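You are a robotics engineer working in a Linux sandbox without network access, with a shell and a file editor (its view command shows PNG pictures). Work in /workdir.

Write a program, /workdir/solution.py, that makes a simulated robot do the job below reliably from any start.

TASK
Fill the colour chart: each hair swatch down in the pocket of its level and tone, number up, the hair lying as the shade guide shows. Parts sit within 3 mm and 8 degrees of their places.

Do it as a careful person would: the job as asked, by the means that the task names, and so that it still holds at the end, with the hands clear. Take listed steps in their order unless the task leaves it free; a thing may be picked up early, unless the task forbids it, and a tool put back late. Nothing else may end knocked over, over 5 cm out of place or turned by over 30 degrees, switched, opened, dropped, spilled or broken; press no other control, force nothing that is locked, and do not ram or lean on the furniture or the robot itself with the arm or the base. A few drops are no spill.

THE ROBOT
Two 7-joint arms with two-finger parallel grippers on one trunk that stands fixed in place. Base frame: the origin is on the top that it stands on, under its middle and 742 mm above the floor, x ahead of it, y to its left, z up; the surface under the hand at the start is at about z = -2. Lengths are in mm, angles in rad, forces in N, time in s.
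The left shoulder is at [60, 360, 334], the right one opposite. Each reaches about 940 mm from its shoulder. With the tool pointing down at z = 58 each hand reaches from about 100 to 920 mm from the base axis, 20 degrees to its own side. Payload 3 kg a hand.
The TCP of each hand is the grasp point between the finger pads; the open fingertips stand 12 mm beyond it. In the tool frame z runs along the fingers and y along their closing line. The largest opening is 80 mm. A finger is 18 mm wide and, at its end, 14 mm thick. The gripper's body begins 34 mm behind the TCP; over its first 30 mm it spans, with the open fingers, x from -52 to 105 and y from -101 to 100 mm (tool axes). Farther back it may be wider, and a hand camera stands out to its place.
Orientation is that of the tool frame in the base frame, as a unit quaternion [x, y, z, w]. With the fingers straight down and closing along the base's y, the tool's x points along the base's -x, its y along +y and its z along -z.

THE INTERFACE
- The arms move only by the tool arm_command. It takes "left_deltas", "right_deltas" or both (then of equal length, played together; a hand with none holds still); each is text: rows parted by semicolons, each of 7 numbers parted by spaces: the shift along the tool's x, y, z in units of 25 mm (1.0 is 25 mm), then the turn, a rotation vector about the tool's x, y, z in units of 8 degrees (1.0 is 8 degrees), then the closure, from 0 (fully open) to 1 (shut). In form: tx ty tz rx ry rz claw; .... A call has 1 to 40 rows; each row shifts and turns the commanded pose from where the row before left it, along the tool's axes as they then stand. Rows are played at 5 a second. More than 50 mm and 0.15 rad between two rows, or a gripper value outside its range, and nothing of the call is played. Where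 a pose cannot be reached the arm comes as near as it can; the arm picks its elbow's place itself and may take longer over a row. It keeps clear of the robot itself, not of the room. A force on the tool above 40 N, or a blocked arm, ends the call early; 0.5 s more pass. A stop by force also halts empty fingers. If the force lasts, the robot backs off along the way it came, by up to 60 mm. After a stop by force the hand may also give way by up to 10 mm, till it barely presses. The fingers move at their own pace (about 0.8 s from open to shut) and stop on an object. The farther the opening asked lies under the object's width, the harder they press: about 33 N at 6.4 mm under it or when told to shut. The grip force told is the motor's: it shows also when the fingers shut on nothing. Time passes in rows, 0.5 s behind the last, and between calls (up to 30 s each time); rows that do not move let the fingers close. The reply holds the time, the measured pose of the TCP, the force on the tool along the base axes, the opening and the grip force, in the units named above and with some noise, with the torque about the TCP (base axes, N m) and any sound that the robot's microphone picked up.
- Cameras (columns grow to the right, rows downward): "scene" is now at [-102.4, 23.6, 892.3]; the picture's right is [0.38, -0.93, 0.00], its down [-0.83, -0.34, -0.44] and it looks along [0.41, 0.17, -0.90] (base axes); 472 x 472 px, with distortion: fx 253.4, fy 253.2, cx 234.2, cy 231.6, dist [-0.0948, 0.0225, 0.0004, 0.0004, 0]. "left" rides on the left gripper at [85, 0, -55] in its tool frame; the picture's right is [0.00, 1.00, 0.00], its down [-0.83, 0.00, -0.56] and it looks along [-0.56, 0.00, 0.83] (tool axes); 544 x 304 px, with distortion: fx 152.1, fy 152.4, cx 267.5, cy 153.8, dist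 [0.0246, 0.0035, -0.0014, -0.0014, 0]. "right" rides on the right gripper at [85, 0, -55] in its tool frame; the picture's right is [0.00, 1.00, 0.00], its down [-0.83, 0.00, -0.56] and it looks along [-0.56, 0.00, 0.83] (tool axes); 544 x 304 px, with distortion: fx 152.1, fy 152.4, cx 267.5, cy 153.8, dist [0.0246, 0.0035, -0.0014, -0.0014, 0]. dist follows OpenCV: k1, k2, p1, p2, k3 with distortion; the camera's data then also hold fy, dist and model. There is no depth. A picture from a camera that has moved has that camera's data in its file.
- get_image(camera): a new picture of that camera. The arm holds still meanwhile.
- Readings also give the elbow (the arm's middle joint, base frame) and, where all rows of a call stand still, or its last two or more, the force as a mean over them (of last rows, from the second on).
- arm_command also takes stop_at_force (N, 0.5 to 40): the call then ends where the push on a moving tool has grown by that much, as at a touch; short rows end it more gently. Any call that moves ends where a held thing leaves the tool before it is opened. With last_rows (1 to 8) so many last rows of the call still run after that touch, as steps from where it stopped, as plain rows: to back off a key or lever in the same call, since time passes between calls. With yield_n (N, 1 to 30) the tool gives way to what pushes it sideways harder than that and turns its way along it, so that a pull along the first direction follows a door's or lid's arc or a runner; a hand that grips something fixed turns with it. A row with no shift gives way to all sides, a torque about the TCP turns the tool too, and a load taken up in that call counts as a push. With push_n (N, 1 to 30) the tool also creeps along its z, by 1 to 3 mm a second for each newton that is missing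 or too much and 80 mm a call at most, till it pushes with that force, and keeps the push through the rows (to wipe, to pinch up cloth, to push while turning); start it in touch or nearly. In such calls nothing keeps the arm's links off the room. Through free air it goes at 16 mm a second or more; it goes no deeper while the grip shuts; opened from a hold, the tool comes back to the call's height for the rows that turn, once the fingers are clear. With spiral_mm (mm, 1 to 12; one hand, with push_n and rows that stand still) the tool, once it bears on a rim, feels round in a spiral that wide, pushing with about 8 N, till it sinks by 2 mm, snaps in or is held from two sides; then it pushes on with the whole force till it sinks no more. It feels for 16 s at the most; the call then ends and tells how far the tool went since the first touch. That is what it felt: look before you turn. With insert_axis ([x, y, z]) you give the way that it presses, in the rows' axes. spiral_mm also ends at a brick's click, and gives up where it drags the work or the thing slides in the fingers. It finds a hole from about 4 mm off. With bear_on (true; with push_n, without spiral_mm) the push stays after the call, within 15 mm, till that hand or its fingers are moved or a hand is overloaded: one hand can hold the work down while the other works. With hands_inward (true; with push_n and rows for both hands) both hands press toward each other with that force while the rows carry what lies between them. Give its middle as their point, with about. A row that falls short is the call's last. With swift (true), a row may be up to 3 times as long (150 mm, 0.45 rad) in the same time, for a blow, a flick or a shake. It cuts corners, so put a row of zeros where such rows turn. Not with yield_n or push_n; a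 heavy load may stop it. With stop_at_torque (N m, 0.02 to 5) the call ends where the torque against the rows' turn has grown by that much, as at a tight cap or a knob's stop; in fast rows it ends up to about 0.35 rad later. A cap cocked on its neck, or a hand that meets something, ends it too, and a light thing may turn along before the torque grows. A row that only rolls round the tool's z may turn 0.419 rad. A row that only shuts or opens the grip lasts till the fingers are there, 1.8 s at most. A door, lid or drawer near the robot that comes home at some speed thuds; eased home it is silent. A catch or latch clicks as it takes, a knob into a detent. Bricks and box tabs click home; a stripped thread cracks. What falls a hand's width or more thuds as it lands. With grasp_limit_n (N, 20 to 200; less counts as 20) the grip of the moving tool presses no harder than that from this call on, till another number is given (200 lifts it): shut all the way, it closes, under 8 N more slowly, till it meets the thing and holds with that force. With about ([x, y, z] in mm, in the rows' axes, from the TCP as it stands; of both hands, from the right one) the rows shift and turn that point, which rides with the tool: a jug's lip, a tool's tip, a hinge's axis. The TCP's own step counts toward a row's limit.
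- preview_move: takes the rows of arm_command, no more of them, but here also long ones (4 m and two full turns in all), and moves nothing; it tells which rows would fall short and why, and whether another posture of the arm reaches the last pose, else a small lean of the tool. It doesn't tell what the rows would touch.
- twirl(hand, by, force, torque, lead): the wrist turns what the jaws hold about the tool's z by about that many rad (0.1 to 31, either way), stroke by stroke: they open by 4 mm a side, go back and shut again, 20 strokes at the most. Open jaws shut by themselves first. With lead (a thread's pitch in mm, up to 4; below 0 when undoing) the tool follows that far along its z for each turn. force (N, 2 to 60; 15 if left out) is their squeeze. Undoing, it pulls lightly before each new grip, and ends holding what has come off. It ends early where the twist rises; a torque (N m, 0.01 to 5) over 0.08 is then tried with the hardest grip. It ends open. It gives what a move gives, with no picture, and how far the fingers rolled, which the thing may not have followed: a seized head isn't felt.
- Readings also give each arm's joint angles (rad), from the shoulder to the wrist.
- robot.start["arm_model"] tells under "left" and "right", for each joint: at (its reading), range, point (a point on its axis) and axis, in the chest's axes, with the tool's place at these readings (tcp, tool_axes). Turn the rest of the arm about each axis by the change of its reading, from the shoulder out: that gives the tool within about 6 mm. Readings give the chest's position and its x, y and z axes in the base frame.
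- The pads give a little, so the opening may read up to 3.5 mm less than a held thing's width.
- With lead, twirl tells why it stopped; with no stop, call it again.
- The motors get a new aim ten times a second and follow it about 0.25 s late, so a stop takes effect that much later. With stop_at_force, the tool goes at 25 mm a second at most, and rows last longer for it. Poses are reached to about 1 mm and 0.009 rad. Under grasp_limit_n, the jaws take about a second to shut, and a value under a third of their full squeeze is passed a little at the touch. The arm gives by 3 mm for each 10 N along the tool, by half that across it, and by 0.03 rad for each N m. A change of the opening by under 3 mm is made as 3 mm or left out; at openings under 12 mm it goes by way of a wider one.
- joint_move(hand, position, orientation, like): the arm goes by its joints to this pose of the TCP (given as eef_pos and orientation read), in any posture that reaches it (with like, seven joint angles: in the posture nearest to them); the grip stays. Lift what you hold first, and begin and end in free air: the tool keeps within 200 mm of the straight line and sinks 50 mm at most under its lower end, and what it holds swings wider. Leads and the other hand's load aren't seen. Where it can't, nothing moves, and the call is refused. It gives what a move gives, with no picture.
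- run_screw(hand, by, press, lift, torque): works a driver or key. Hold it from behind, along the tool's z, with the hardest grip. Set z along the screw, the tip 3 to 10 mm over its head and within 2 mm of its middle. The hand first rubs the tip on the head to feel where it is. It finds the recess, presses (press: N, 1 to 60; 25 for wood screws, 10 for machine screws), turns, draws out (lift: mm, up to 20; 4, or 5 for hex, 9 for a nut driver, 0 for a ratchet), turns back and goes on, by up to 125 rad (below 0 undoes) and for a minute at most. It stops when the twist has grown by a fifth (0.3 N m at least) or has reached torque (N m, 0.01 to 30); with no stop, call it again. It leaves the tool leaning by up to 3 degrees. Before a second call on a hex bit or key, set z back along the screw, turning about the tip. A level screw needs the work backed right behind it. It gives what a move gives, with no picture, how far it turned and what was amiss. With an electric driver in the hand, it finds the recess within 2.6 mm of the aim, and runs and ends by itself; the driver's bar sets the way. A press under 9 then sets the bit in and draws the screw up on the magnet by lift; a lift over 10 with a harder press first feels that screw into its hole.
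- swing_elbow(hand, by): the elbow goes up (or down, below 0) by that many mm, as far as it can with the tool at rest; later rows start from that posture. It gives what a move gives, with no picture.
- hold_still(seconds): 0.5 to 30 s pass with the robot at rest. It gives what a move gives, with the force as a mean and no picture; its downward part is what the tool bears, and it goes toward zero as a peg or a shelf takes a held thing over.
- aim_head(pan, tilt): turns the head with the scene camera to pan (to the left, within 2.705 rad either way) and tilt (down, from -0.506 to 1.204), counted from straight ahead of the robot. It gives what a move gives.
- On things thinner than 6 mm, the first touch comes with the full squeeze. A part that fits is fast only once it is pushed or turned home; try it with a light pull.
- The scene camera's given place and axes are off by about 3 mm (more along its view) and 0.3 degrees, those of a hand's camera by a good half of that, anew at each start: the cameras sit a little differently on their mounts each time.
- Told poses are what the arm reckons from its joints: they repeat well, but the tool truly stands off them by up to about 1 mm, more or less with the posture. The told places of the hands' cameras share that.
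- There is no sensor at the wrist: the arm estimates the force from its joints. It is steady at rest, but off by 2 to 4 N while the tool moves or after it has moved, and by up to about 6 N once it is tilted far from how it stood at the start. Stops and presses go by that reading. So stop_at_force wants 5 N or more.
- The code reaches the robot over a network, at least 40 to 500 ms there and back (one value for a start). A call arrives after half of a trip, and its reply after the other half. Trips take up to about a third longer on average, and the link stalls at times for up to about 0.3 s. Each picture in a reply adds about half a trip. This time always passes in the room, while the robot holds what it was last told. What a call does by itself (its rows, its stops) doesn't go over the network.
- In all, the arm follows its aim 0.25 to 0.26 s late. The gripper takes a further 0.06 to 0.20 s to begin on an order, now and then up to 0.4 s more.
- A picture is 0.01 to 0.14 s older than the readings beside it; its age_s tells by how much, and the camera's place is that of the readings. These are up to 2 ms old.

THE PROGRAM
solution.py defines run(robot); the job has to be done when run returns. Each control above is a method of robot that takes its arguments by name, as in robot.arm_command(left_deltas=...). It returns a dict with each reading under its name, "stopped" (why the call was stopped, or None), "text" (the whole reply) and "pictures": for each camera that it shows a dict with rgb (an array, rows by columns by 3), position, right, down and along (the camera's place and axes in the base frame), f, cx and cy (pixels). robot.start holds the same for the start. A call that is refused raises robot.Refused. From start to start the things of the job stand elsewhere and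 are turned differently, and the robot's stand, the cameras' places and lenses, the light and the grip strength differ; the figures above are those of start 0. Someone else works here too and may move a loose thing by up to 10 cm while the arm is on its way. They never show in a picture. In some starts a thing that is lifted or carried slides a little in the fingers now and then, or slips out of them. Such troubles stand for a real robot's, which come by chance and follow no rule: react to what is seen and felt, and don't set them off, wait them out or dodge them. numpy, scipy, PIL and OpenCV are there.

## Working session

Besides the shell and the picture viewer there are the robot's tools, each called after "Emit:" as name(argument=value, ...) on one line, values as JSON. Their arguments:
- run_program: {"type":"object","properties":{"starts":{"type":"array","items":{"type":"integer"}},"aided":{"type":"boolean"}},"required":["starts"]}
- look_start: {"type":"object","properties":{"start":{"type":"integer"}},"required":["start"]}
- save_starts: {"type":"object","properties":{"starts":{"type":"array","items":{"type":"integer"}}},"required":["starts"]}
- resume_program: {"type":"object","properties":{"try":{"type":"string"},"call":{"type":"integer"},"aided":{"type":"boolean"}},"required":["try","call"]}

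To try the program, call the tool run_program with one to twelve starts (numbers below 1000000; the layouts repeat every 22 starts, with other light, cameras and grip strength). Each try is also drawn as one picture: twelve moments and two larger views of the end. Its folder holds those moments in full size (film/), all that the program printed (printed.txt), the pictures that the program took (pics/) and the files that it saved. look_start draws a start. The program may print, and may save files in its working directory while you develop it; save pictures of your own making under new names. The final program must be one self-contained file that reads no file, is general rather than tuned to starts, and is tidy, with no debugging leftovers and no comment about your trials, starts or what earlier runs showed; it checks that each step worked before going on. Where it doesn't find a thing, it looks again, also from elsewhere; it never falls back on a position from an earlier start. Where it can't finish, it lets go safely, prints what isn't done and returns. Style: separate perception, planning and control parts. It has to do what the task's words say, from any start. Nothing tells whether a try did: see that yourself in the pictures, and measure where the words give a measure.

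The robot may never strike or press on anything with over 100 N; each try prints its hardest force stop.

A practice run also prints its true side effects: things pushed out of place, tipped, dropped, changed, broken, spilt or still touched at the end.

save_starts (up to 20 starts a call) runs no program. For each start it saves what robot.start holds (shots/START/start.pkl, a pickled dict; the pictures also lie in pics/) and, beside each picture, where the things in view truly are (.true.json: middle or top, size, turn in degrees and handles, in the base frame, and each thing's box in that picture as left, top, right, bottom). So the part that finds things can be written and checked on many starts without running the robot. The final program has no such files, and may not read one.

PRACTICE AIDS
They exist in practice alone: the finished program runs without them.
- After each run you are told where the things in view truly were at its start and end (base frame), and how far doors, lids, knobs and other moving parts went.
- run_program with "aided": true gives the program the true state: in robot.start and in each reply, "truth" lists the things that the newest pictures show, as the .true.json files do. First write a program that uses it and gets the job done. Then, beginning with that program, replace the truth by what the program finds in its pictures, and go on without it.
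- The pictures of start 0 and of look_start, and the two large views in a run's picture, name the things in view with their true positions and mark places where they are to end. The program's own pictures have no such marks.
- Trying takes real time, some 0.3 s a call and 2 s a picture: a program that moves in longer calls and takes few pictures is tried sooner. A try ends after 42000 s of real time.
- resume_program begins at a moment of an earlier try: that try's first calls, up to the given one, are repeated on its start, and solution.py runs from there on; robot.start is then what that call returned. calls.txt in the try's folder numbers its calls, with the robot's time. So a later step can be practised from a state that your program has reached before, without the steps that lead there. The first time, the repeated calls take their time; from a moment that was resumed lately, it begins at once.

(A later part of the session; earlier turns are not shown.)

Emit:
run_program(starts=[2651,2652,2653,2654,2655,2656,2657,2658,2659,2660,2661])

```text
start 2651: the program ran to its end; ended at 966 s after 575 calls; force stops 0; side effects: none; picture: runs/062_start2651/film.png
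truly, at the start (base frame, mm): hair swatch middle [308.0, -287.0, 4.0], turned 91.0 degrees; hair swatch middle [371.0, -430.0, 4.0], turned -38.0 degrees; hair swatch middle [315.0, 124.0, 4.0], turned -55.0 degrees; hair swatch middle [367.0, -345.0, 4.0], turned -18.0 degrees; hair swatch middle [160.0, 210.0, 4.0], turned 113.0 degrees; hair swatch middle [449.0, -330.0, 4.0], turned -30.0 degrees; hair swatch middle [211.0, -265.0, 4.0], turned 9.0 degrees; hair swatch middle [433.0, 108.0, 4.0], turned 48.0 degrees; hair swatch middle [519.0, 123.0, 4.0], turned -35.0 degrees; hair swatch middle [132.0, 106.0, 4.0], turned 8.0 degrees; hair swatch middle [79.0, -108.0, 4.0], turned 131.0 degrees; hair swatch middle [368.0, 224.0, 4.0], turned -164.0 degrees; hair swatch middle [201.0, -183.0, 4.0], turned 21.0 degrees; hair swatch middle [562.0, 202.0, 4.0], turned 99.0 degrees; hair swatch middle [476.0, 213.0, 4.0], turned 165.0 degrees; shade guide middle [611.0, -84.0, 128.0], turned -106.0 degrees
truly, at the end (base frame, mm): hair swatch middle [439.0, -29.0, 14.0], turned -105.0 degrees; hair swatch middle [428.0, -74.0, 14.0], turned -105.0 degrees; hair swatch middle [416.0, -119.0, 14.0], turned -104.0 degrees; hair swatch middle [404.0, -163.0, 14.0], turned -105.0 degrees; hair swatch middle [373.0, -12.0, 14.0], turned -105.0 degrees; hair swatch middle [360.0, -57.0, 14.0], turned -105.0 degrees; hair swatch middle [349.0, -101.0, 14.0], turned -104.0 degrees; hair swatch middle [337.0, -145.0, 14.0], turned -105.0 degrees; hair swatch middle [305.0, 5.0, 14.0], turned -105.0 degrees; hair swatch middle [294.0, -39.0, 14.0], turned -105.0 degrees; hair swatch middle [282.0, -83.0, 14.0], turned -104.0 degrees; hair swatch middle [271.0, -128.0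, 14.0], turned -105.0 degrees; hair swatch middle [238.0, 23.0, 14.0], turned -105.0 degrees; hair swatch middle [226.0, -22.0, 14.0], turned -105.0 degrees; hair swatch middle [215.0, -66.0, 14.0], turned -105.0 degrees; hair swatch middle [204.0, -110.0, 14.0], turned -105.0 degrees
Setback: swatch 10.1 isn't where it was thought to be.
All swatches are in their pockets.

start 2652: the program ran to its end; ended at 754 s after 460 calls; force stops 0; side effects: none; picture: runs/062_start2652/film.png
truly, at the start (base frame, mm): hair swatch middle [302.0, 21.0, 5.0], turned -76.0 degrees; hair swatch middle [268.0, -58.0, 5.0], turned 21.0 degrees; hair swatch middle [263.0, -162.0, 5.0], turned 147.0 degrees; hair swatch middle [398.0, 522.0, 5.0], turned 160.0 degrees; hair swatch middle [456.0, -60.0, 5.0], turned -51.0 degrees; hair swatch middle [341.0, -204.0, 5.0], turned 8.0 degrees; hair swatch middle [559.0, 553.0, 5.0], turned 57.0 degrees; hair swatch middle [494.0, 506.0, 5.0], turned -157.0 degrees; hair swatch middle [341.0, 406.0, 5.0], turned -79.0 degrees; hair swatch middle [389.0, -30.0, 5.0], turned -166.0 degrees; hair swatch middle [507.0, -126.0, 5.0], turned 13.0 degrees; hair swatch middle [443.0, 451.0, 5.0], turned -166.0 degrees; hair swatch middle [478.0, 37.0, 5.0], turned 89.0 degrees; hair swatch middle [268.0, 456.0, 5.0], turned -176.0 degrees; shade guide middle [679.0, 239.0, 129.0], turned -84.0 degrees
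truly, at the end (base frame, mm): hair swatch middle [452.0, 272.0, 15.0], turned -84.0 degrees; hair swatch middle [456.0, 225.0, 15.0], turned -84.0 degrees; hair swatch middle [461.0, 180.0, 15.0], turned -84.0 degrees; hair swatch middle [466.0, 134.0, 15.0], turned -84.0 degrees; hair swatch middle [383.0, 264.0, 15.0], turned -84.0 degrees; hair swatch middle [388.0, 219.0, 15.0], turned -84.0 degrees; hair swatch middle [393.0, 173.0, 15.0], turned -84.0 degrees; hair swatch middle [397.0, 128.0, 15.0], turned -84.0 degrees; hair swatch middle [314.0, 258.0, 15.0], turned -84.0 degrees; hair swatch middle [320.0, 212.0, 15.0], turned -84.0 degrees; hair swatch middle [324.0, 166.0, 15.0], turned -84.0 degrees; hair swatch middle [329.0, 120.0, 15.0], turned -84.0 degrees; hair swatch middle [246.0, 250.0, 15.0], turned -84.0 degrees; hair swatch middle [251.0, 205.0, 15.0], turned -84.0 degrees; hair swatch middle [255.0, 159.0, 15.0], turned -85.0 degrees; hair swatch middle [260.0, 113.0, 15.0], turned -85.0 degrees
All swatches are in their pockets.

start 2653: the program ran to its end; ended at 881 s after 511 calls; force stops 1, the hardest at 42 N; side effects: none; picture: runs/062_start2653/film.png
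truly, at the start (base frame, mm): hair swatch middle [200.0, -316.0, 4.0], turned -119.0 degrees; hair swatch middle [611.0, -324.0, 4.0], turned -122.0 degrees; hair swatch middle [212.0, 129.0, 4.0], turned 44.0 degrees; hair swatch middle [353.0, -358.0, 4.0], turned 167.0 degrees; hair swatch middle [136.0, 110.0, 4.0], turned -76.0 degrees; hair swatch middle [167.0, -205.0, 4.0], turned -146.0 degrees; hair swatch middle [323.0, -285.0, 4.0], turned -132.0 degrees; hair swatch middle [50.0, 209.0, 4.0], turned -73.0 degrees; hair swatch middle [259.0, 68.0, 4.0], turned -79.0 degrees; hair swatch middle [144.0, -118.0, 4.0], turned -56.0 degrees; hair swatch middle [473.0, -289.0, 4.0], turned -162.0 degrees; hair swatch middle [188.0, 224.0, 4.0], turned 90.0 degrees; hair swatch middle [465.0, -410.0, 4.0], turned -55.0 degrees; hair swatch middle [366.0, 184.0, 4.0], turned -87.0 degrees; hair swatch middle [404.0, -273.0, 4.0], turned -146.0 degrees; hair swatch middle [394.0, 302.0, 4.0], turned 43.0 degrees
truly, at the end (base frame, mm): hair swatch middle [462.0, -7.0, 14.0], turned -77.0 degrees; hair swatch middle [473.0, -52.0, 14.0], turned -78.0 degrees; hair swatch middle [483.0, -97.0, 14.0], turned -77.0 degrees; hair swatch middle [493.0, -142.0, 14.0], turned -77.0 degrees; hair swatch middle [396.0, -23.0, 14.0], turned -77.0 degrees; hair swatch middle [406.0, -68.0, 14.0], turned -77.0 degrees; hair swatch middle [416.0, -112.0, 14.0], turned -77.0 degrees; hair swatch middle [426.0, -157.0, 14.0], turned -77.0 degrees; hair swatch middle [328.0, -38.0, 14.0], turned -78.0 degrees; hair swatch middle [339.0, -83.0, 14.0], turned -77.0 degrees; hair swatch middle [349.0, -128.0, 14.0], turned -78.0 degrees; hair swatch middle [359.0, -172.0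, 14.0], turned -77.0 degrees; hair swatch middle [261.0, -54.0, 14.0], turned -77.0 degrees; hair swatch middle [271.0, -98.0, 14.0], turned -77.0 degrees; hair swatch middle [281.0, -144.0, 14.0], turned -77.0 degrees; hair swatch middle [291.0, -188.0, 14.0], turned -77.0 degrees
Setback: the swatch has slipped out.
Setback: swatch 10.3 has slipped.
Setback: the swatch has slipped out.
All swatches are in their pockets.

start 2654: the program ran to its end; ended at 917 s after 512 calls; force stops 0; side effects: none; picture: runs/062_start2654/film.png
truly, at the start (base frame, mm): hair swatch middle [448.0, 6.0, 5.0], turned -8.0 degrees; hair swatch middle [92.0, 112.0, 5.0], turned -126.0 degrees; hair swatch middle [590.0, 307.0, 5.0], turned -173.0 degrees; hair swatch middle [154.0, -90.0, 5.0], turned 58.0 degrees; hair swatch middle [35.0, -90.0, 5.0], turned 114.0 degrees; hair swatch middle [272.0, -55.0, 5.0], turned 95.0 degrees; hair swatch middle [501.0, 81.0, 5.0], turned 127.0 degrees; hair swatch middle [512.0, 350.0, 5.0], turned -71.0 degrees; hair swatch middle [305.0, 384.0, 5.0], turned 121.0 degrees; hair swatch middle [382.0, -111.0, 5.0], turned -104.0 degrees; hair swatch middle [344.0, 509.0, 5.0], turned 78.0 degrees; hair swatch middle [328.0, -180.0, 5.0], turned 156.0 degrees; hair swatch middle [393.0, 362.0, 5.0], turned -129.0 degrees; hair swatch middle [229.0, -256.0, 5.0], turned -111.0 degrees; hair swatch middle [526.0, 550.0, 5.0], turned -60.0 degrees; shade guide middle [631.0, 36.0, 129.0], turned -124.0 degrees
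truly, at the end (base frame, mm): hair swatch middle [461.0, 137.0, 15.0], turned -123.0 degrees; hair swatch middle [436.0, 99.0, 15.0], turned -123.0 degrees; hair swatch middle [410.0, 60.0, 15.0], turned -124.0 degrees; hair swatch middle [385.0, 22.0, 15.0], turned -124.0 degrees; hair swatch middle [403.0, 175.0, 15.0], turned -124.0 degrees; hair swatch middle [378.0, 137.0, 15.0], turned -123.0 degrees; hair swatch middle [352.0, 98.0, 15.0], turned -124.0 degrees; hair swatch middle [327.0, 60.0, 15.0], turned -124.0 degrees; hair swatch middle [345.0, 213.0, 15.0], turned -124.0 degrees; hair swatch middle [321.0, 175.0, 15.0], turned -124.0 degrees; hair swatch middle [295.0, 137.0, 15.0], turned -124.0 degrees; hair swatch middle [269.0, 98.0, 15.0], turned -123.0 degrees; hair swatch middle [288.0, 251.0, 15.0], turned -124.0 degrees; hair swatch middle [263.0, 212.0, 15.0], turned -124.0 degrees; hair swatch middle [238.0, 175.0, 15.0], turned -124.0 degrees; hair swatch middle [212.0, 136.0, 15.0], turned -123.0 degrees
All swatches are in their pockets.

start 2655: the program ran to its end; ended at 1328 s after 654 calls; force stops 0; side effects: none; picture: runs/062_start2655/film.png
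truly, at the start (base frame, mm): hair swatch middle [521.0, -285.0, 8.0], turned -18.0 degrees; hair swatch middle [55.0, -160.0, 8.0], turned 124.0 degrees; hair swatch middle [323.0, 271.0, 8.0], turned -104.0 degrees; hair swatch middle [259.0, -387.0, 8.0], turned 20.0 degrees; hair swatch middle [473.0, 231.0, 8.0], turned 71.0 degrees; hair swatch middle [435.0, -320.0, 8.0], turned -74.0 degrees; hair swatch middle [277.0, -289.0, 8.0], turned -150.0 degrees; hair swatch middle [534.0, 54.0, 8.0], turned 20.0 degrees; hair swatch middle [189.0, 365.0, 8.0], turned 112.0 degrees; hair swatch middle [342.0, 372.0, 8.0], turned 68.0 degrees; hair swatch middle [448.0, -195.0, 8.0], turned -144.0 degrees; hair swatch middle [107.0, 105.0, 8.0], turned -172.0 degrees; hair swatch middle [369.0, -202.0, 8.0], turned 68.0 degrees; hair swatch middle [541.0, -54.0, 8.0], turned -2.0 degrees; hair swatch middle [158.0, -168.0, 8.0], turned -12.0 degrees; hair swatch middle [127.0, -88.0, 8.0], turned 153.0 degrees
truly, at the end (base frame, mm): hair swatch middle [468.0, 28.0, 18.0], turned -90.0 degrees; hair swatch middle [468.0, -19.0, 18.0], turned -89.0 degrees; hair swatch middle [468.0, -64.0, 18.0], turned -90.0 degrees; hair swatch middle [467.0, -110.0, 18.0], turned -90.0 degrees; hair swatch middle [399.0, 27.0, 18.0], turned -90.0 degrees; hair swatch middle [399.0, -18.0, 18.0], turned -90.0 degrees; hair swatch middle [398.0, -64.0, 18.0], turned -90.0 degrees; hair swatch middle [399.0, -110.0, 18.0], turned -90.0 degrees; hair swatch middle [330.0, 27.0, 18.0], turned -90.0 degrees; hair swatch middle [330.0, -19.0, 18.0], turned -90.0 degrees; hair swatch middle [330.0, -64.0, 18.0], turned -90.0 degrees; hair swatch middle [330.0, -111.0, 18.0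], turned -90.0 degrees; hair swatch middle [261.0, 29.0, 18.0], turned -91.0 degrees; hair swatch middle [261.0, -18.0, 18.0], turned -90.0 degrees; hair swatch middle [260.0, -64.0, 18.0], turned -90.0 degrees; hair swatch middle [260.0, -109.0, 18.0], turned -90.0 degrees
Setback: the swatch has slipped out.
Setback: swatch 10.3 isn't where it was thought to be.
Setback: swatch 6.6 has slipped.
All swatches are in their pockets.

start 2656: the program ran to its end; ended at 757 s after 455 calls; force stops 0; side effects: none; picture: runs/062_start2656/film.png
truly, at the start (base frame, mm): hair swatch middle [500.0, -89.0, 0.0], turned 141.0 degrees; hair swatch middle [397.0, -135.0, 0.0], turned 60.0 degrees; hair swatch middle [301.0, 398.0, 0.0], turned -140.0 degrees; hair swatch middle [189.0, -283.0, 0.0], turned -96.0 degrees; hair swatch middle [415.0, 508.0, 0.0], turned -169.0 degrees; hair swatch middle [208.0, -183.0, 0.0], turned 53.0 degrees; hair swatch middle [465.0, -200.0, 0.0], turned 88.0 degrees; hair swatch middle [557.0, 274.0, 0.0], turned 71.0 degrees; hair swatch middle [370.0, 391.0, 0.0], turned 9.0 degrees; hair swatch middle [146.0, 239.0, 0.0], turned 162.0 degrees; hair swatch middle [325.0, -346.0, 0.0], turned 20.0 degrees; hair swatch middle [311.0, -90.0, 0.0], turned 114.0 degrees; hair swatch middle [470.0, 274.0, 0.0], turned 4.0 degrees; hair swatch middle [167.0, -13.0, 0.0], turned -36.0 degrees; hair swatch middle [371.0, 292.0, 0.0], turned -78.0 degrees; shade guide middle [700.0, 65.0, 123.0], turned -94.0 degrees
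truly, at the end (base frame, mm): hair swatch middle [487.0, 130.0, 10.0], turned -94.0 degrees; hair swatch middle [484.0, 84.0, 10.0], turned -94.0 degrees; hair swatch middle [481.0, 39.0, 10.0], turned -94.0 degrees; hair swatch middle [478.0, -8.0, 10.0], turned -95.0 degrees; hair swatch middle [419.0, 136.0, 10.0], turned -95.0 degrees; hair swatch middle [415.0, 90.0, 10.0], turned -95.0 degrees; hair swatch middle [412.0, 44.0, 10.0], turned -94.0 degrees; hair swatch middle [408.0, -2.0, 10.0], turned -94.0 degrees; hair swatch middle [349.0, 140.0, 10.0], turned -94.0 degrees; hair swatch middle [347.0, 95.0, 10.0], turned -94.0 degrees; hair swatch middle [343.0, 49.0, 10.0], turned -94.0 degrees; hair swatch middle [340.0, 2.0, 10.0], turned -94.0 degrees; hair swatch middle [281.0, 145.0, 10.0], turned -95.0 degrees; hair swatch middle [277.0, 100.0, 10.0], turned -95.0 degrees; hair swatch middle [274.0, 53.0, 10.0], turned -94.0 degrees; hair swatch middle [270.0, 8.0, 10.0], turned -95.0 degrees
All swatches are in their pockets.

start 2657: the program ran to its end; ended at 812 s after 439 calls; force stops 0; side effects: none; picture: runs/062_start2657/film.png
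truly, at the start (base frame, mm): hair swatch middle [353.0, -209.0, 8.0], turned -172.0 degrees; hair swatch middle [382.0, -314.0, 8.0], turned 5.0 degrees; hair swatch middle [347.0, 173.0, 8.0], turned 97.0 degrees; hair swatch middle [492.0, -6.0, 8.0], turned -167.0 degrees; hair swatch middle [373.0, 369.0, 8.0], turned 156.0 degrees; hair swatch middle [225.0, -322.0, 8.0], turned 116.0 degrees; hair swatch middle [461.0, -218.0, 8.0], turned 105.0 degrees; hair swatch middle [94.0, -137.0, 8.0], turned -107.0 degrees; hair swatch middle [476.0, 169.0, 8.0], turned -83.0 degrees; hair swatch middle [312.0, 249.0, 8.0], turned 142.0 degrees; hair swatch middle [392.0, -452.0, 8.0], turned -16.0 degrees; hair swatch middle [398.0, 265.0, 8.0], turned 122.0 degrees; hair swatch middle [254.0, -250.0, 8.0], turned -3.0 degrees; hair swatch middle [482.0, 279.0, 8.0], turned -6.0 degrees; hair swatch middle [331.0, -407.0, 8.0], turned -17.0 degrees; hair swatch middle [128.0, 222.0, 8.0], turned -61.0 degrees
truly, at the end (base frame, mm): hair swatch middle [420.0, 17.0, 18.0], turned -89.0 degrees; hair swatch middle [421.0, -30.0, 18.0], turned -89.0 degrees; hair swatch middle [421.0, -75.0, 18.0], turned -88.0 degrees; hair swatch middle [422.0, -122.0, 18.0], turned -88.0 degrees; hair swatch middle [351.0, 15.0, 18.0], turned -89.0 degrees; hair swatch middle [351.0, -31.0, 18.0], turned -89.0 degrees; hair swatch middle [352.0, -77.0, 18.0], turned -89.0 degrees; hair swatch middle [353.0, -122.0, 18.0], turned -89.0 degrees; hair swatch middle [281.0, 14.0, 18.0], turned -89.0 degrees; hair swatch middle [282.0, -32.0, 18.0], turned -89.0 degrees; hair swatch middle [283.0, -78.0, 18.0], turned -89.0 degrees; hair swatch middle [284.0, -125.0, 18.0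], turned -89.0 degrees; hair swatch middle [212.0, 12.0, 18.0], turned -88.0 degrees; hair swatch middle [213.0, -34.0, 18.0], turned -89.0 degrees; hair swatch middle [214.0, -80.0, 18.0], turned -88.0 degrees; hair swatch middle [215.0, -126.0, 18.0], turned -89.0 degrees
All swatches are in their pockets.

start 2658: the program ran to its end; ended at 938 s after 553 calls; force stops 2, the hardest at 40 N; side effects: none; picture: runs/062_start2658/film.png
truly, at the start (base frame, mm): hair swatch middle [556.0, -135.0, 7.0], turned -90.0 degrees; hair swatch middle [151.0, -52.0, 7.0], turned -12.0 degrees; hair swatch middle [617.0, 443.0, 7.0], turned 96.0 degrees; hair swatch middle [413.0, -261.0, 7.0], turned 159.0 degrees; hair swatch middle [247.0, -62.0, 7.0], turned 166.0 degrees; hair swatch middle [344.0, -190.0, 7.0], turned 64.0 degrees; hair swatch middle [411.0, 435.0, 7.0], turned 173.0 degrees; hair swatch middle [515.0, 325.0, 7.0], turned -169.0 degrees; hair swatch middle [485.0, 533.0, 7.0], turned -2.0 degrees; hair swatch middle [542.0, -20.0, 7.0], turned 115.0 degrees; hair swatch middle [307.0, 322.0, 7.0], turned 80.0 degrees; hair swatch middle [350.0, -85.0, 7.0], turned -112.0 degrees; hair swatch middle [232.0, 401.0, 7.0], turned 102.0 degrees; hair swatch middle [227.0, -154.0, 7.0], turned 52.0 degrees; hair swatch middle [443.0, 301.0, 7.0], turned -75.0 degrees; shade guide middle [699.0, 148.0, 131.0], turned -90.0 degrees
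truly, at the end (base frame, mm): hair swatch middle [476.0, 173.0, 17.0], turned -88.0 degrees; hair swatch middle [477.0, 128.0, 17.0], turned -89.0 degrees; hair swatch middle [478.0, 81.0, 17.0], turned -89.0 degrees; hair swatch middle [479.0, 35.0, 17.0], turned -88.0 degrees; hair swatch middle [408.0, 172.0, 17.0], turned -89.0 degrees; hair swatch middle [408.0, 126.0, 17.0], turned -89.0 degrees; hair swatch middle [409.0, 81.0, 17.0], turned -89.0 degrees; hair swatch middle [409.0, 35.0, 17.0], turned -89.0 degrees; hair swatch middle [338.0, 171.0, 17.0], turned -89.0 degrees; hair swatch middle [339.0, 125.0, 17.0], turned -89.0 degrees; hair swatch middle [339.0, 79.0, 17.0], turned -89.0 degrees; hair swatch middle [340.0, 33.0, 17.0], turned -89.0 degrees; hair swatch middle [269.0, 170.0, 17.0], turned -89.0 degrees; hair swatch middle [270.0, 124.0, 17.0], turned -89.0 degrees; hair swatch middle [270.0, 78.0, 17.0], turned -89.0 degrees; hair swatch middle [272.0, 31.0, 17.0], turned -89.0 degrees
Setback: the swatch has slipped out.
All swatches are in their pockets.

start 2659: the program ran to its end; ended at 1189 s after 576 calls; force stops 1, the hardest at 40 N; side effects: none; picture: runs/062_start2659/film.png
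truly, at the start (base frame, mm): hair swatch middle [333.0, -97.0, 5.0], turned -10.0 degrees; hair swatch middle [116.0, -162.0, 5.0], turned 139.0 degrees; hair swatch middle [246.0, 475.0, 5.0], turned 170.0 degrees; hair swatch middle [231.0, -178.0, 5.0], turned -7.0 degrees; hair swatch middle [199.0, 275.0, 5.0], turned -42.0 degrees; hair swatch middle [431.0, -231.0, 5.0], turned 154.0 degrees; hair swatch middle [465.0, -147.0, 5.0], turned 177.0 degrees; hair swatch middle [499.0, 444.0, 5.0], turned 136.0 degrees; hair swatch middle [519.0, 264.0, 5.0], turned 26.0 degrees; hair swatch middle [413.0, 484.0, 5.0], turned -10.0 degrees; hair swatch middle [322.0, -251.0, 5.0], turned -45.0 degrees; hair swatch middle [334.0, 413.0, 5.0], turned 117.0 degrees; hair swatch middle [120.0, 74.0, 5.0], turned 163.0 degrees; hair swatch middle [167.0, 190.0, 5.0], turned -63.0 degrees; hair swatch middle [182.0, -286.0, 5.0], turned 52.0 degrees; hair swatch middle [563.0, 169.0, 5.0], turned -172.0 degrees
truly, at the end (base frame, mm): hair swatch middle [495.0, 95.0, 15.0], turned -105.0 degrees; hair swatch middle [483.0, 50.0, 15.0], turned -104.0 degrees; hair swatch middle [472.0, 5.0, 15.0], turned -104.0 degrees; hair swatch middle [460.0, -39.0, 15.0], turned -105.0 degrees; hair swatch middle [428.0, 112.0, 15.0], turned -105.0 degrees; hair swatch middle [417.0, 67.0, 15.0], turned -105.0 degrees; hair swatch middle [405.0, 23.0, 15.0], turned -105.0 degrees; hair swatch middle [393.0, -21.0, 15.0], turned -105.0 degrees; hair swatch middle [362.0, 130.0, 15.0], turned -105.0 degrees; hair swatch middle [350.0, 85.0, 15.0], turned -105.0 degrees; hair swatch middle [338.0, 41.0, 15.0], turned -105.0 degrees; hair swatch middle [326.0, -4.0, 15.0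], turned -105.0 degrees; hair swatch middle [295.0, 147.0, 15.0], turned -105.0 degrees; hair swatch middle [284.0, 103.0, 15.0], turned -105.0 degrees; hair swatch middle [271.0, 58.0, 15.0], turned -104.0 degrees; hair swatch middle [259.0, 13.0, 15.0], turned -105.0 degrees
Setback: there is no clear way.
Setback: there is no clear way.
Setback: there is no clear way.
Setback: there is no clear way.
All swatches are in their pockets.

start 2660: the program ran to its end; ended at 1051 s after 599 calls; force stops 0; side effects: none; picture: runs/062_start2660/film.png
truly, at the start (base frame, mm): hair swatch middle [485.0, -15.0, 5.0], turned -143.0 degrees; hair swatch middle [411.0, -235.0, 5.0], turned 66.0 degrees; hair swatch middle [62.0, 247.0, 5.0], turned -71.0 degrees; hair swatch middle [157.0, -232.0, 5.0], turned 110.0 degrees; hair swatch middle [216.0, 143.0, 5.0], turned -20.0 degrees; hair swatch middle [349.0, -376.0, 5.0], turned 83.0 degrees; hair swatch middle [489.0, -460.0, 5.0], turned 163.0 degrees; hair swatch middle [378.0, 205.0, 5.0], turned -175.0 degrees; hair swatch middle [209.0, 319.0, 5.0], turned 78.0 degrees; hair swatch middle [143.0, 246.0, 5.0], turned 127.0 degrees; hair swatch middle [362.0, -302.0, 5.0], turned 97.0 degrees; hair swatch middle [92.0, 71.0, 5.0], turned -63.0 degrees; hair swatch middle [308.0, -443.0, 5.0], turned -81.0 degrees; hair swatch middle [358.0, 328.0, 5.0], turned 118.0 degrees; hair swatch middle [506.0, -221.0, 5.0], turned 107.0 degrees; hair swatch middle [430.0, 137.0, 5.0], turned 81.0 degrees
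truly, at the end (base frame, mm): hair swatch middle [413.0, 19.0, 15.0], turned -80.0 degrees; hair swatch middle [421.0, -27.0, 15.0], turned -80.0 degrees; hair swatch middle [430.0, -71.0, 15.0], turned -80.0 degrees; hair swatch middle [438.0, -116.0, 15.0], turned -80.0 degrees; hair swatch middle [346.0, 7.0, 15.0], turned -80.0 degrees; hair swatch middle [353.0, -38.0, 15.0], turned -80.0 degrees; hair swatch middle [362.0, -84.0, 15.0], turned -80.0 degrees; hair swatch middle [370.0, -129.0, 15.0], turned -80.0 degrees; hair swatch middle [278.0, -6.0, 15.0], turned -79.0 degrees; hair swatch middle [286.0, -51.0, 15.0], turned -80.0 degrees; hair swatch middle [293.0, -95.0, 15.0], turned -80.0 degrees; hair swatch middle [301.0, -141.0, 15.0], turned -80.0 degrees; hair swatch middle [210.0, -17.0, 15.0], turned -80.0 degrees; hair swatch middle [217.0, -63.0, 15.0], turned -80.0 degrees; hair swatch middle [226.0, -108.0, 15.0], turned -80.0 degrees; hair swatch middle [234.0, -153.0, 15.0], turned -80.0 degrees
Setback: the swatch has slipped out.
Setback: the fingers met something at swatch 10.1.
Setback: the fingers met something at swatch 10.1.
Setback: the fingers met something at swatch 10.1.
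All swatches are in their pockets.

start 2661: the program ran to its end; ended at 1136 s after 650 calls; force stops 0; side effects: none; picture: runs/062_start2661/film.png
truly, at the start (base frame, mm): hair swatch middle [230.0, -222.0, 2.0], turned -147.0 degrees; hair swatch middle [342.0, -266.0, 2.0], turned 12.0 degrees; hair swatch middle [264.0, 273.0, 2.0], turned 75.0 degrees; hair swatch middle [436.0, -282.0, 2.0], turned 112.0 degrees; hair swatch middle [362.0, 355.0, 2.0], turned 51.0 degrees; hair swatch middle [322.0, -195.0, 2.0], turned 142.0 degrees; hair swatch middle [457.0, -405.0, 2.0], turned -80.0 degrees; hair swatch middle [345.0, 180.0, 2.0], turned -143.0 degrees; hair swatch middle [221.0, 193.0, 2.0], turned -163.0 degrees; hair swatch middle [517.0, 158.0, 2.0], turned -107.0 degrees; hair swatch middle [534.0, -366.0, 2.0], turned -20.0 degrees; hair swatch middle [128.0, 256.0, 2.0], turned -69.0 degrees; hair swatch middle [365.0, -372.0, 2.0], turned 66.0 degrees; hair swatch middle [385.0, 267.0, 2.0], turned -119.0 degrees; hair swatch middle [398.0, -197.0, 2.0], turned -51.0 degrees; hair swatch middle [116.0, 37.0, 2.0], turned -114.0 degrees
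truly, at the end (base frame, mm): hair swatch middle [475.0, 46.0, 12.0], turned -79.0 degrees; hair swatch middle [483.0, 0.0, 12.0], turned -79.0 degrees; hair swatch middle [491.0, -44.0, 12.0], turned -79.0 degrees; hair swatch middle [501.0, -89.0, 12.0], turned -79.0 degrees; hair swatch middle [406.0, 33.0, 12.0], turned -79.0 degrees; hair swatch middle [416.0, -13.0, 12.0], turned -79.0 degrees; hair swatch middle [424.0, -58.0, 12.0], turned -79.0 degrees; hair swatch middle [433.0, -102.0, 12.0], turned -79.0 degrees; hair swatch middle [339.0, 19.0, 12.0], turned -79.0 degrees; hair swatch middle [347.0, -25.0, 12.0], turned -79.0 degrees; hair swatch middle [356.0, -71.0, 12.0], turned -79.0 degrees; hair swatch middle [365.0, -116.0, 12.0], turned -79.0 degrees; hair swatch middle [271.0, 6.0, 12.0], turned -78.0 degrees; hair swatch middle [280.0, -39.0, 12.0], turned -79.0 degrees; hair swatch middle [289.0, -84.0, 12.0], turned -79.0 degrees; hair swatch middle [297.0, -129.0, 12.0], turned -79.0 degrees
Setback: the swatch has slipped out.
Setback: the fingers met something at an overturned swatch.
Setback: the fingers met something at an overturned swatch.
Setback: the swatch has slipped out.
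All swatches are in their pockets.
```

```bash
cd /workdir
cat > dev/fit62.py <<'EOF'
import numpy as np
D={
2640:"470 114 -134 438 81 -134 406 48 -134 374 14 -134 419 162 -134 388 128 -134 356 96 -134 324 62 -134 370 210 -134 338 176 -134 306 143 -134 274 111 -134 320 258 -134 288 225 -134 256 191 -134 224 158 -134",
2641:"502 77 -101 494 31 -100 486 -13 -100 478 -59 -100 434 89 -101 426 44 -100 418 -2 -100 410 -47 -100 367 101 -100 359 56 -101 350 11 -101 341 -34 -101 299 114 -100 291 69 -101 282 23 -100 274 -22 -100",
2642:"506 54 -100 498 9 -99 490 -38 -99 482 -82 -100 438 66 -100 430 21 -100 422 -25 -100 414 -70 -100 369 77 -100 362 31 -99 354 -13 -100 346 -59 -100 302 89 -100 293 44 -100 285 -2 -100 278 -47 -100",
2643:"456 45 -83 461 0 -83 467 -45 -83 473 -91 -83 388 38 -83 393 -9 -83 398 -53 -84 404 -100 -83 319 29 -83 324 -16 -84 330 -62 -83 335 -108 -83 250 22 -83 256 -24 -83 261 -70 -83 266 -116 -83",
2644:"482 42 -92 481 -4 -91 480 -50 -91 479 -96 -91 413 44 -91 413 -2 -91 411 -49 -90 410 -94 -91 345 46 -91 343 0 -91 342 -47 -92 341 -92 -91 275 48 -91 274 1 -91 274 -45 -91 272 -91 -92",
2645:"491 61 -95 488 15 -95 484 -30 -95 481 -76 -94 423 67 -95 419 20 -95 416 -25 -94 412 -71 -94 354 72 -95 350 26 -94 346 -19 -95 343 -65 -94 285 78 -94 281 31 -95 278 -14 -95 274 -60 -94",
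2646:"466 -2 -76 477 -47 -75 489 -92 -76 501 -137 -75 399 -21 -75 410 -66 -76 422 -110 -76 433 -154 -75 332 -38 -75 344 -82 -75 356 -127 -75 367 -172 -75 266 -56 -75 276 -99 -76 288 -145 -75 300 -189 -75",
2647:"507 157 -98 500 113 -99 493 67 -99 486 21 -99 438 168 -99 432 122 -99 424 77 -99 418 31 -98 370 179 -99 363 133 -98 357 87 -98 350 41 -99 301 189 -99 295 143 -99 288 98 -98 281 52 -98",
2648:"469 28 -91 469 -18 -91 467 -65 -91 467 -110 -91 400 29 -91 400 -17 -91 399 -63 -91 398 -109 -91 331 30 -91 331 -16 -91 330 -62 -91 329 -107 -92 262 32 -91 261 -15 -91 260 -61 -91 260 -107 -91",
2649:"459 -13 -91 458 -60 -91 458 -106 -91 456 -151 -91 390 -12 -91 389 -59 -90 389 -105 -91 388 -151 -91 321 -12 -91 320 -58 -91 320 -104 -91 319 -149 -91 252 -11 -91 252 -57 -91 250 -103 -91 249 -149 -91",
2650:"463 53 -94 458 7 -96 454 -38 -95 450 -85 -95 394 60 -95 390 14 -95 385 -32 -95 381 -78 -95 325 66 -95 321 20 -95 317 -26 -95 313 -71 -96 257 72 -95 252 26 -95 248 -20 -95 243 -66 -95",
2651:"439 -29 -105 428 -74 -105 416 -119 -104 404 -163 -105 373 -12 -105 360 -57 -105 349 -101 -104 337 -145 -105 305 5 -105 294 -39 -105 282 -83 -104 271 -128 -105 238 23 -105 226 -22 -105 215 -66 -105 204 -110 -105",
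2652:"452 272 -84 456 225 -84 461 180 -84 466 134 -84 383 264 -84 388 219 -84 393 173 -84 397 128 -84 314 258 -84 320 212 -84 324 166 -84 329 120 -84 246 250 -84 251 205 -84 255 159 -85 260 113 -85",
2653:"462 -7 -77 473 -52 -78 483 -97 -77 493 -142 -77 396 -23 -77 406 -68 -77 416 -112 -77 426 -157 -77 328 -38 -78 339 -83 -77 349 -128 -78 359 -172 -77 261 -54 -77 271 -98 -77 281 -144 -77 291 -188 -77",
2654:"461 137 -123 436 99 -123 410 60 -124 385 22 -124 403 175 -124 378 137 -123 352 98 -124 327 60 -124 345 213 -124 321 175 -124 295 137 -124 269 98 -123 288 251 -124 263 212 -124 238 175 -124 212 136 -123",
2655:"468 28 -90 468 -19 -89 468 -64 -90 467 -110 -90 399 27 -90 399 -18 -90 398 -64 -90 399 -110 -90 330 27 -90 330 -19 -90 330 -64 -90 330 -111 -90 261 29 -91 261 -18 -90 260 -64 -90 260 -109 -90",
2656:"487 130 -94 484 84 -94 481 39 -94 478 -8 -95 419 136 -95 415 90 -95 412 44 -94 408 -2 -94 349 140 -94 347 95 -94 343 49 -94 340 2 -94 281 145 -95 277 100 -95 274 53 -94 270 8 -95",
2657:"420 17 -89 421 -30 -89 421 -75 -88 422 -122 -88 351 15 -89 351 -31 -89 352 -77 -89 353 -122 -89 281 14 -89 282 -32 -89 283 -78 -89 284 -125 -89 212 12 -88 213 -34 -89 214 -80 -88 215 -126 -89",
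2658:"476 173 -88 477 128 -89 478 81 -89 479 35 -88 408 172 -89 408 126 -89 409 81 -89 409 35 -89 338 171 -89 339 125 -89 339 79 -89 340 33 -89 269 170 -89 270 124 -89 270 78 -89 272 31 -89",
2659:"495 95 -105 483 50 -104 472 5 -104 460 -39 -105 428 112 -105 417 67 -105 405 23 -105 393 -21 -105 362 130 -105 350 85 -105 338 41 -105 326 -4 -105 295 147 -105 284 103 -105 271 58 -104 259 13 -105",
2660:"413 19 -80 421 -27 -80 430 -71 -80 438 -116 -80 346 7 -80 353 -38 -80 362 -84 -80 370 -129 -80 278 -6 -79 286 -51 -80 293 -95 -80 301 -141 -80 210 -17 -80 217 -63 -80 226 -108 -80 234 -153 -80",
2661:"475 46 -79 483 0 -79 491 -44 -79 501 -89 -79 406 33 -79 416 -13 -79 424 -58 -79 433 -102 -79 339 19 -79 347 -25 -79 356 -71 -79 365 -116 -79 271 6 -78 280 -39 -79 289 -84 -79 297 -129 -79"}
G=np.array([[46*(i%4-1.5),-69*(i//4-1.5)] for i in range(16)])
g=G[:,0]+1j*G[:,1]
for k,s in D.items():
    a=np.array(s.split(),float).reshape(16,3);p=a[:,0]+1j*a[:,1];p-=p.mean()
    r=(p*g.conj()).sum();r/=abs(r)
    print(k,'max off grid %.1f mm'%abs(p-g*r).max(),'max turn %.1f deg'%abs(a[:,2]-np.degrees(np.angle(r))).max())
EOF
python dev/fit62.py; sed -n 2120,2200p solution.py
```

```text
2640 max off grid 0.9 mm max turn 0.2 deg
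2641 max off grid 0.9 mm max turn 0.7 deg
2642 max off grid 1.2 mm max turn 0.8 deg
2643 max off grid 0.9 mm max turn 0.7 deg
2644 max off grid 0.9 mm max turn 1.4 deg
2645 max off grid 0.9 mm max turn 0.5 deg
2646 max off grid 1.3 mm max turn 0.6 deg
2647 max off grid 1.0 mm max turn 0.6 deg
2648 max off grid 1.1 mm max turn 1.0 deg
2649 max off grid 1.1 mm max turn 0.8 deg
2650 max off grid 1.0 mm max turn 1.3 deg
2651 max off grid 1.1 mm max turn 0.6 deg
2652 max off grid 1.0 mm max turn 0.8 deg
2653 max off grid 0.9 mm max turn 0.9 deg
2654 max off grid 0.8 mm max turn 0.5 deg
2655 max off grid 1.0 mm max turn 1.2 deg
2656 max off grid 1.0 mm max turn 0.8 deg
2657 max off grid 0.9 mm max turn 0.8 deg
2658 max off grid 1.0 mm max turn 1.0 deg
2659 max off grid 1.0 mm max turn 0.8 deg
2660 max off grid 1.1 mm max turn 0.9 deg
2661 max off grid 0.9 mm max turn 1.0 deg
        for spots, look in ((whole, self.look_at), (partial + PLATE_CORNERS, self.look_at), (whole, self.inspect)):
            self.follow_up(spots, look)
        on_chart = transform(scene.chart.pose, grid((-105, -22, 61), (-140, -66, 8, 82), [0]))
        tried = []
        for point in on_chart:
            if scene.lacking():
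                tried.append(scene.least_seen(views, tried))
                views += filter(None, [self.search_near(tried[-1])])
                self.inspect(point)

    def trace(self, swatch, name):
        """See where a swatch that this hand has just moved has come to lie."""
        expected, swatch.sharpness = swatch.pose, 0.0
        seen = self.scene.note(self.picture(name), block_middle(expected), 30)
        if swatch not in seen or not swatch.lies_at(expected, 2.5, TILTED):
            self.recheck([swatch])
            self.search_near(block_middle(expected))

    # Handling

    def hover(self, move, beyond=()):
        """Stand over the swatch and see exactly where it lies."""
        hand, swatch, planned = self.hands[move.hand], move.swatch, replace(move.swatch)
        hand.opening = move.grasp.opening
        tool, above, views = move.tool, self.planner.above(move), []
        for stand in self.planner.stands_over(move) if swatch.shade else ():
            self.go(move.hand, stand, [above, tool, *beyond])
            view = self.picture(move.hand)
            if swatch in self.scene.note(view, place_of(swatch.pose), 30 if views else 120):
                views.append(view)
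            elif legible(view, swatch.pose, 0.05):
                views = []
        if not views:
            views = [self.confirm(swatch)] if swatch.shade else []
            self.go(move.hand, above, [tool, *beyond])
        if views:
            swatch.pose = locate_number(views, swatch.shade, swatch.pose, 0 if swatch.level else LEANING)
        pose = levelled(swatch.pose) @ inverse(levelled(planned.pose)) @ planned.pose
        if swatch.shade != planned.shade or swatch.level < planned.level or not planned.lies_at(pose, 7, 0.15):
            raise Setback(f"{swatch} isn't as it was thought to be")
        swatch.pose = pose

    def confirm(self, swatch):
        """A picture that shows the swatch where it is believed to lie."""
        view, seen = self.look_at(place_of(swatch.pose))
        if swatch not in seen:
            self.scene.forget(swatch)
            raise Setback(f"{swatch} isn't where it was thought to be")
        return view

    def reach_down(self, move):
        hand, swatch, tool = self.hands[move.hand], move.swatch, move.tool
        if self.planner.room(move.hand, swatch).finger_slack(tool[None], hand.opening)[0] < -FINGER_MARGIN:
            raise Setback(f"there is no room for the fingers at {swatch}")
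        if not (hand.reach_over_hair if move.grasp.over_hair else hand.reach_down)(tool):
            raise Setback(f"the fingers met something at {swatch}")

    def pick(self, move):
        hand, swatch = self.hands[move.hand], move.swatch
        self.reach_down(move)
        hand.grip(0, LIGHT_GRIP if move.grasp.turn else FULL_GRIP)
        tool = hand.tool
        if not (hand.holds(move.grasp) and (swatch.level or hand.try_lifting())):
            hand.grip(max(move.grasp.opening, min(hand.width + RELEASE_GAP, FULL_OPENING)))
            raise Setback(f"the fingers missed {swatch}")
        self.held = squeezed(inverse(tool) @ swatch.pose, move.grasp)
        self.scene.forget(swatch)
        hand.rise(LIFT - hand.height_over(tool))
        self.check_hold(move)

    def slipped(self):
        return self.held is not None and self.hands[self.active].width < 3

    def check_hold(self, move):
        if not self.hands[move.hand].holds(move.grasp):
            raise Setback(f"{move.swatch} has slipped")

    def release(self, move, pose, opening, height):
        """Let go of the held swatch, which is then to lie at the pose, rise clear of it and look."""
        hand, swatch = self.hands[move.hand], move.swatch
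        hand.grip(opening)
```

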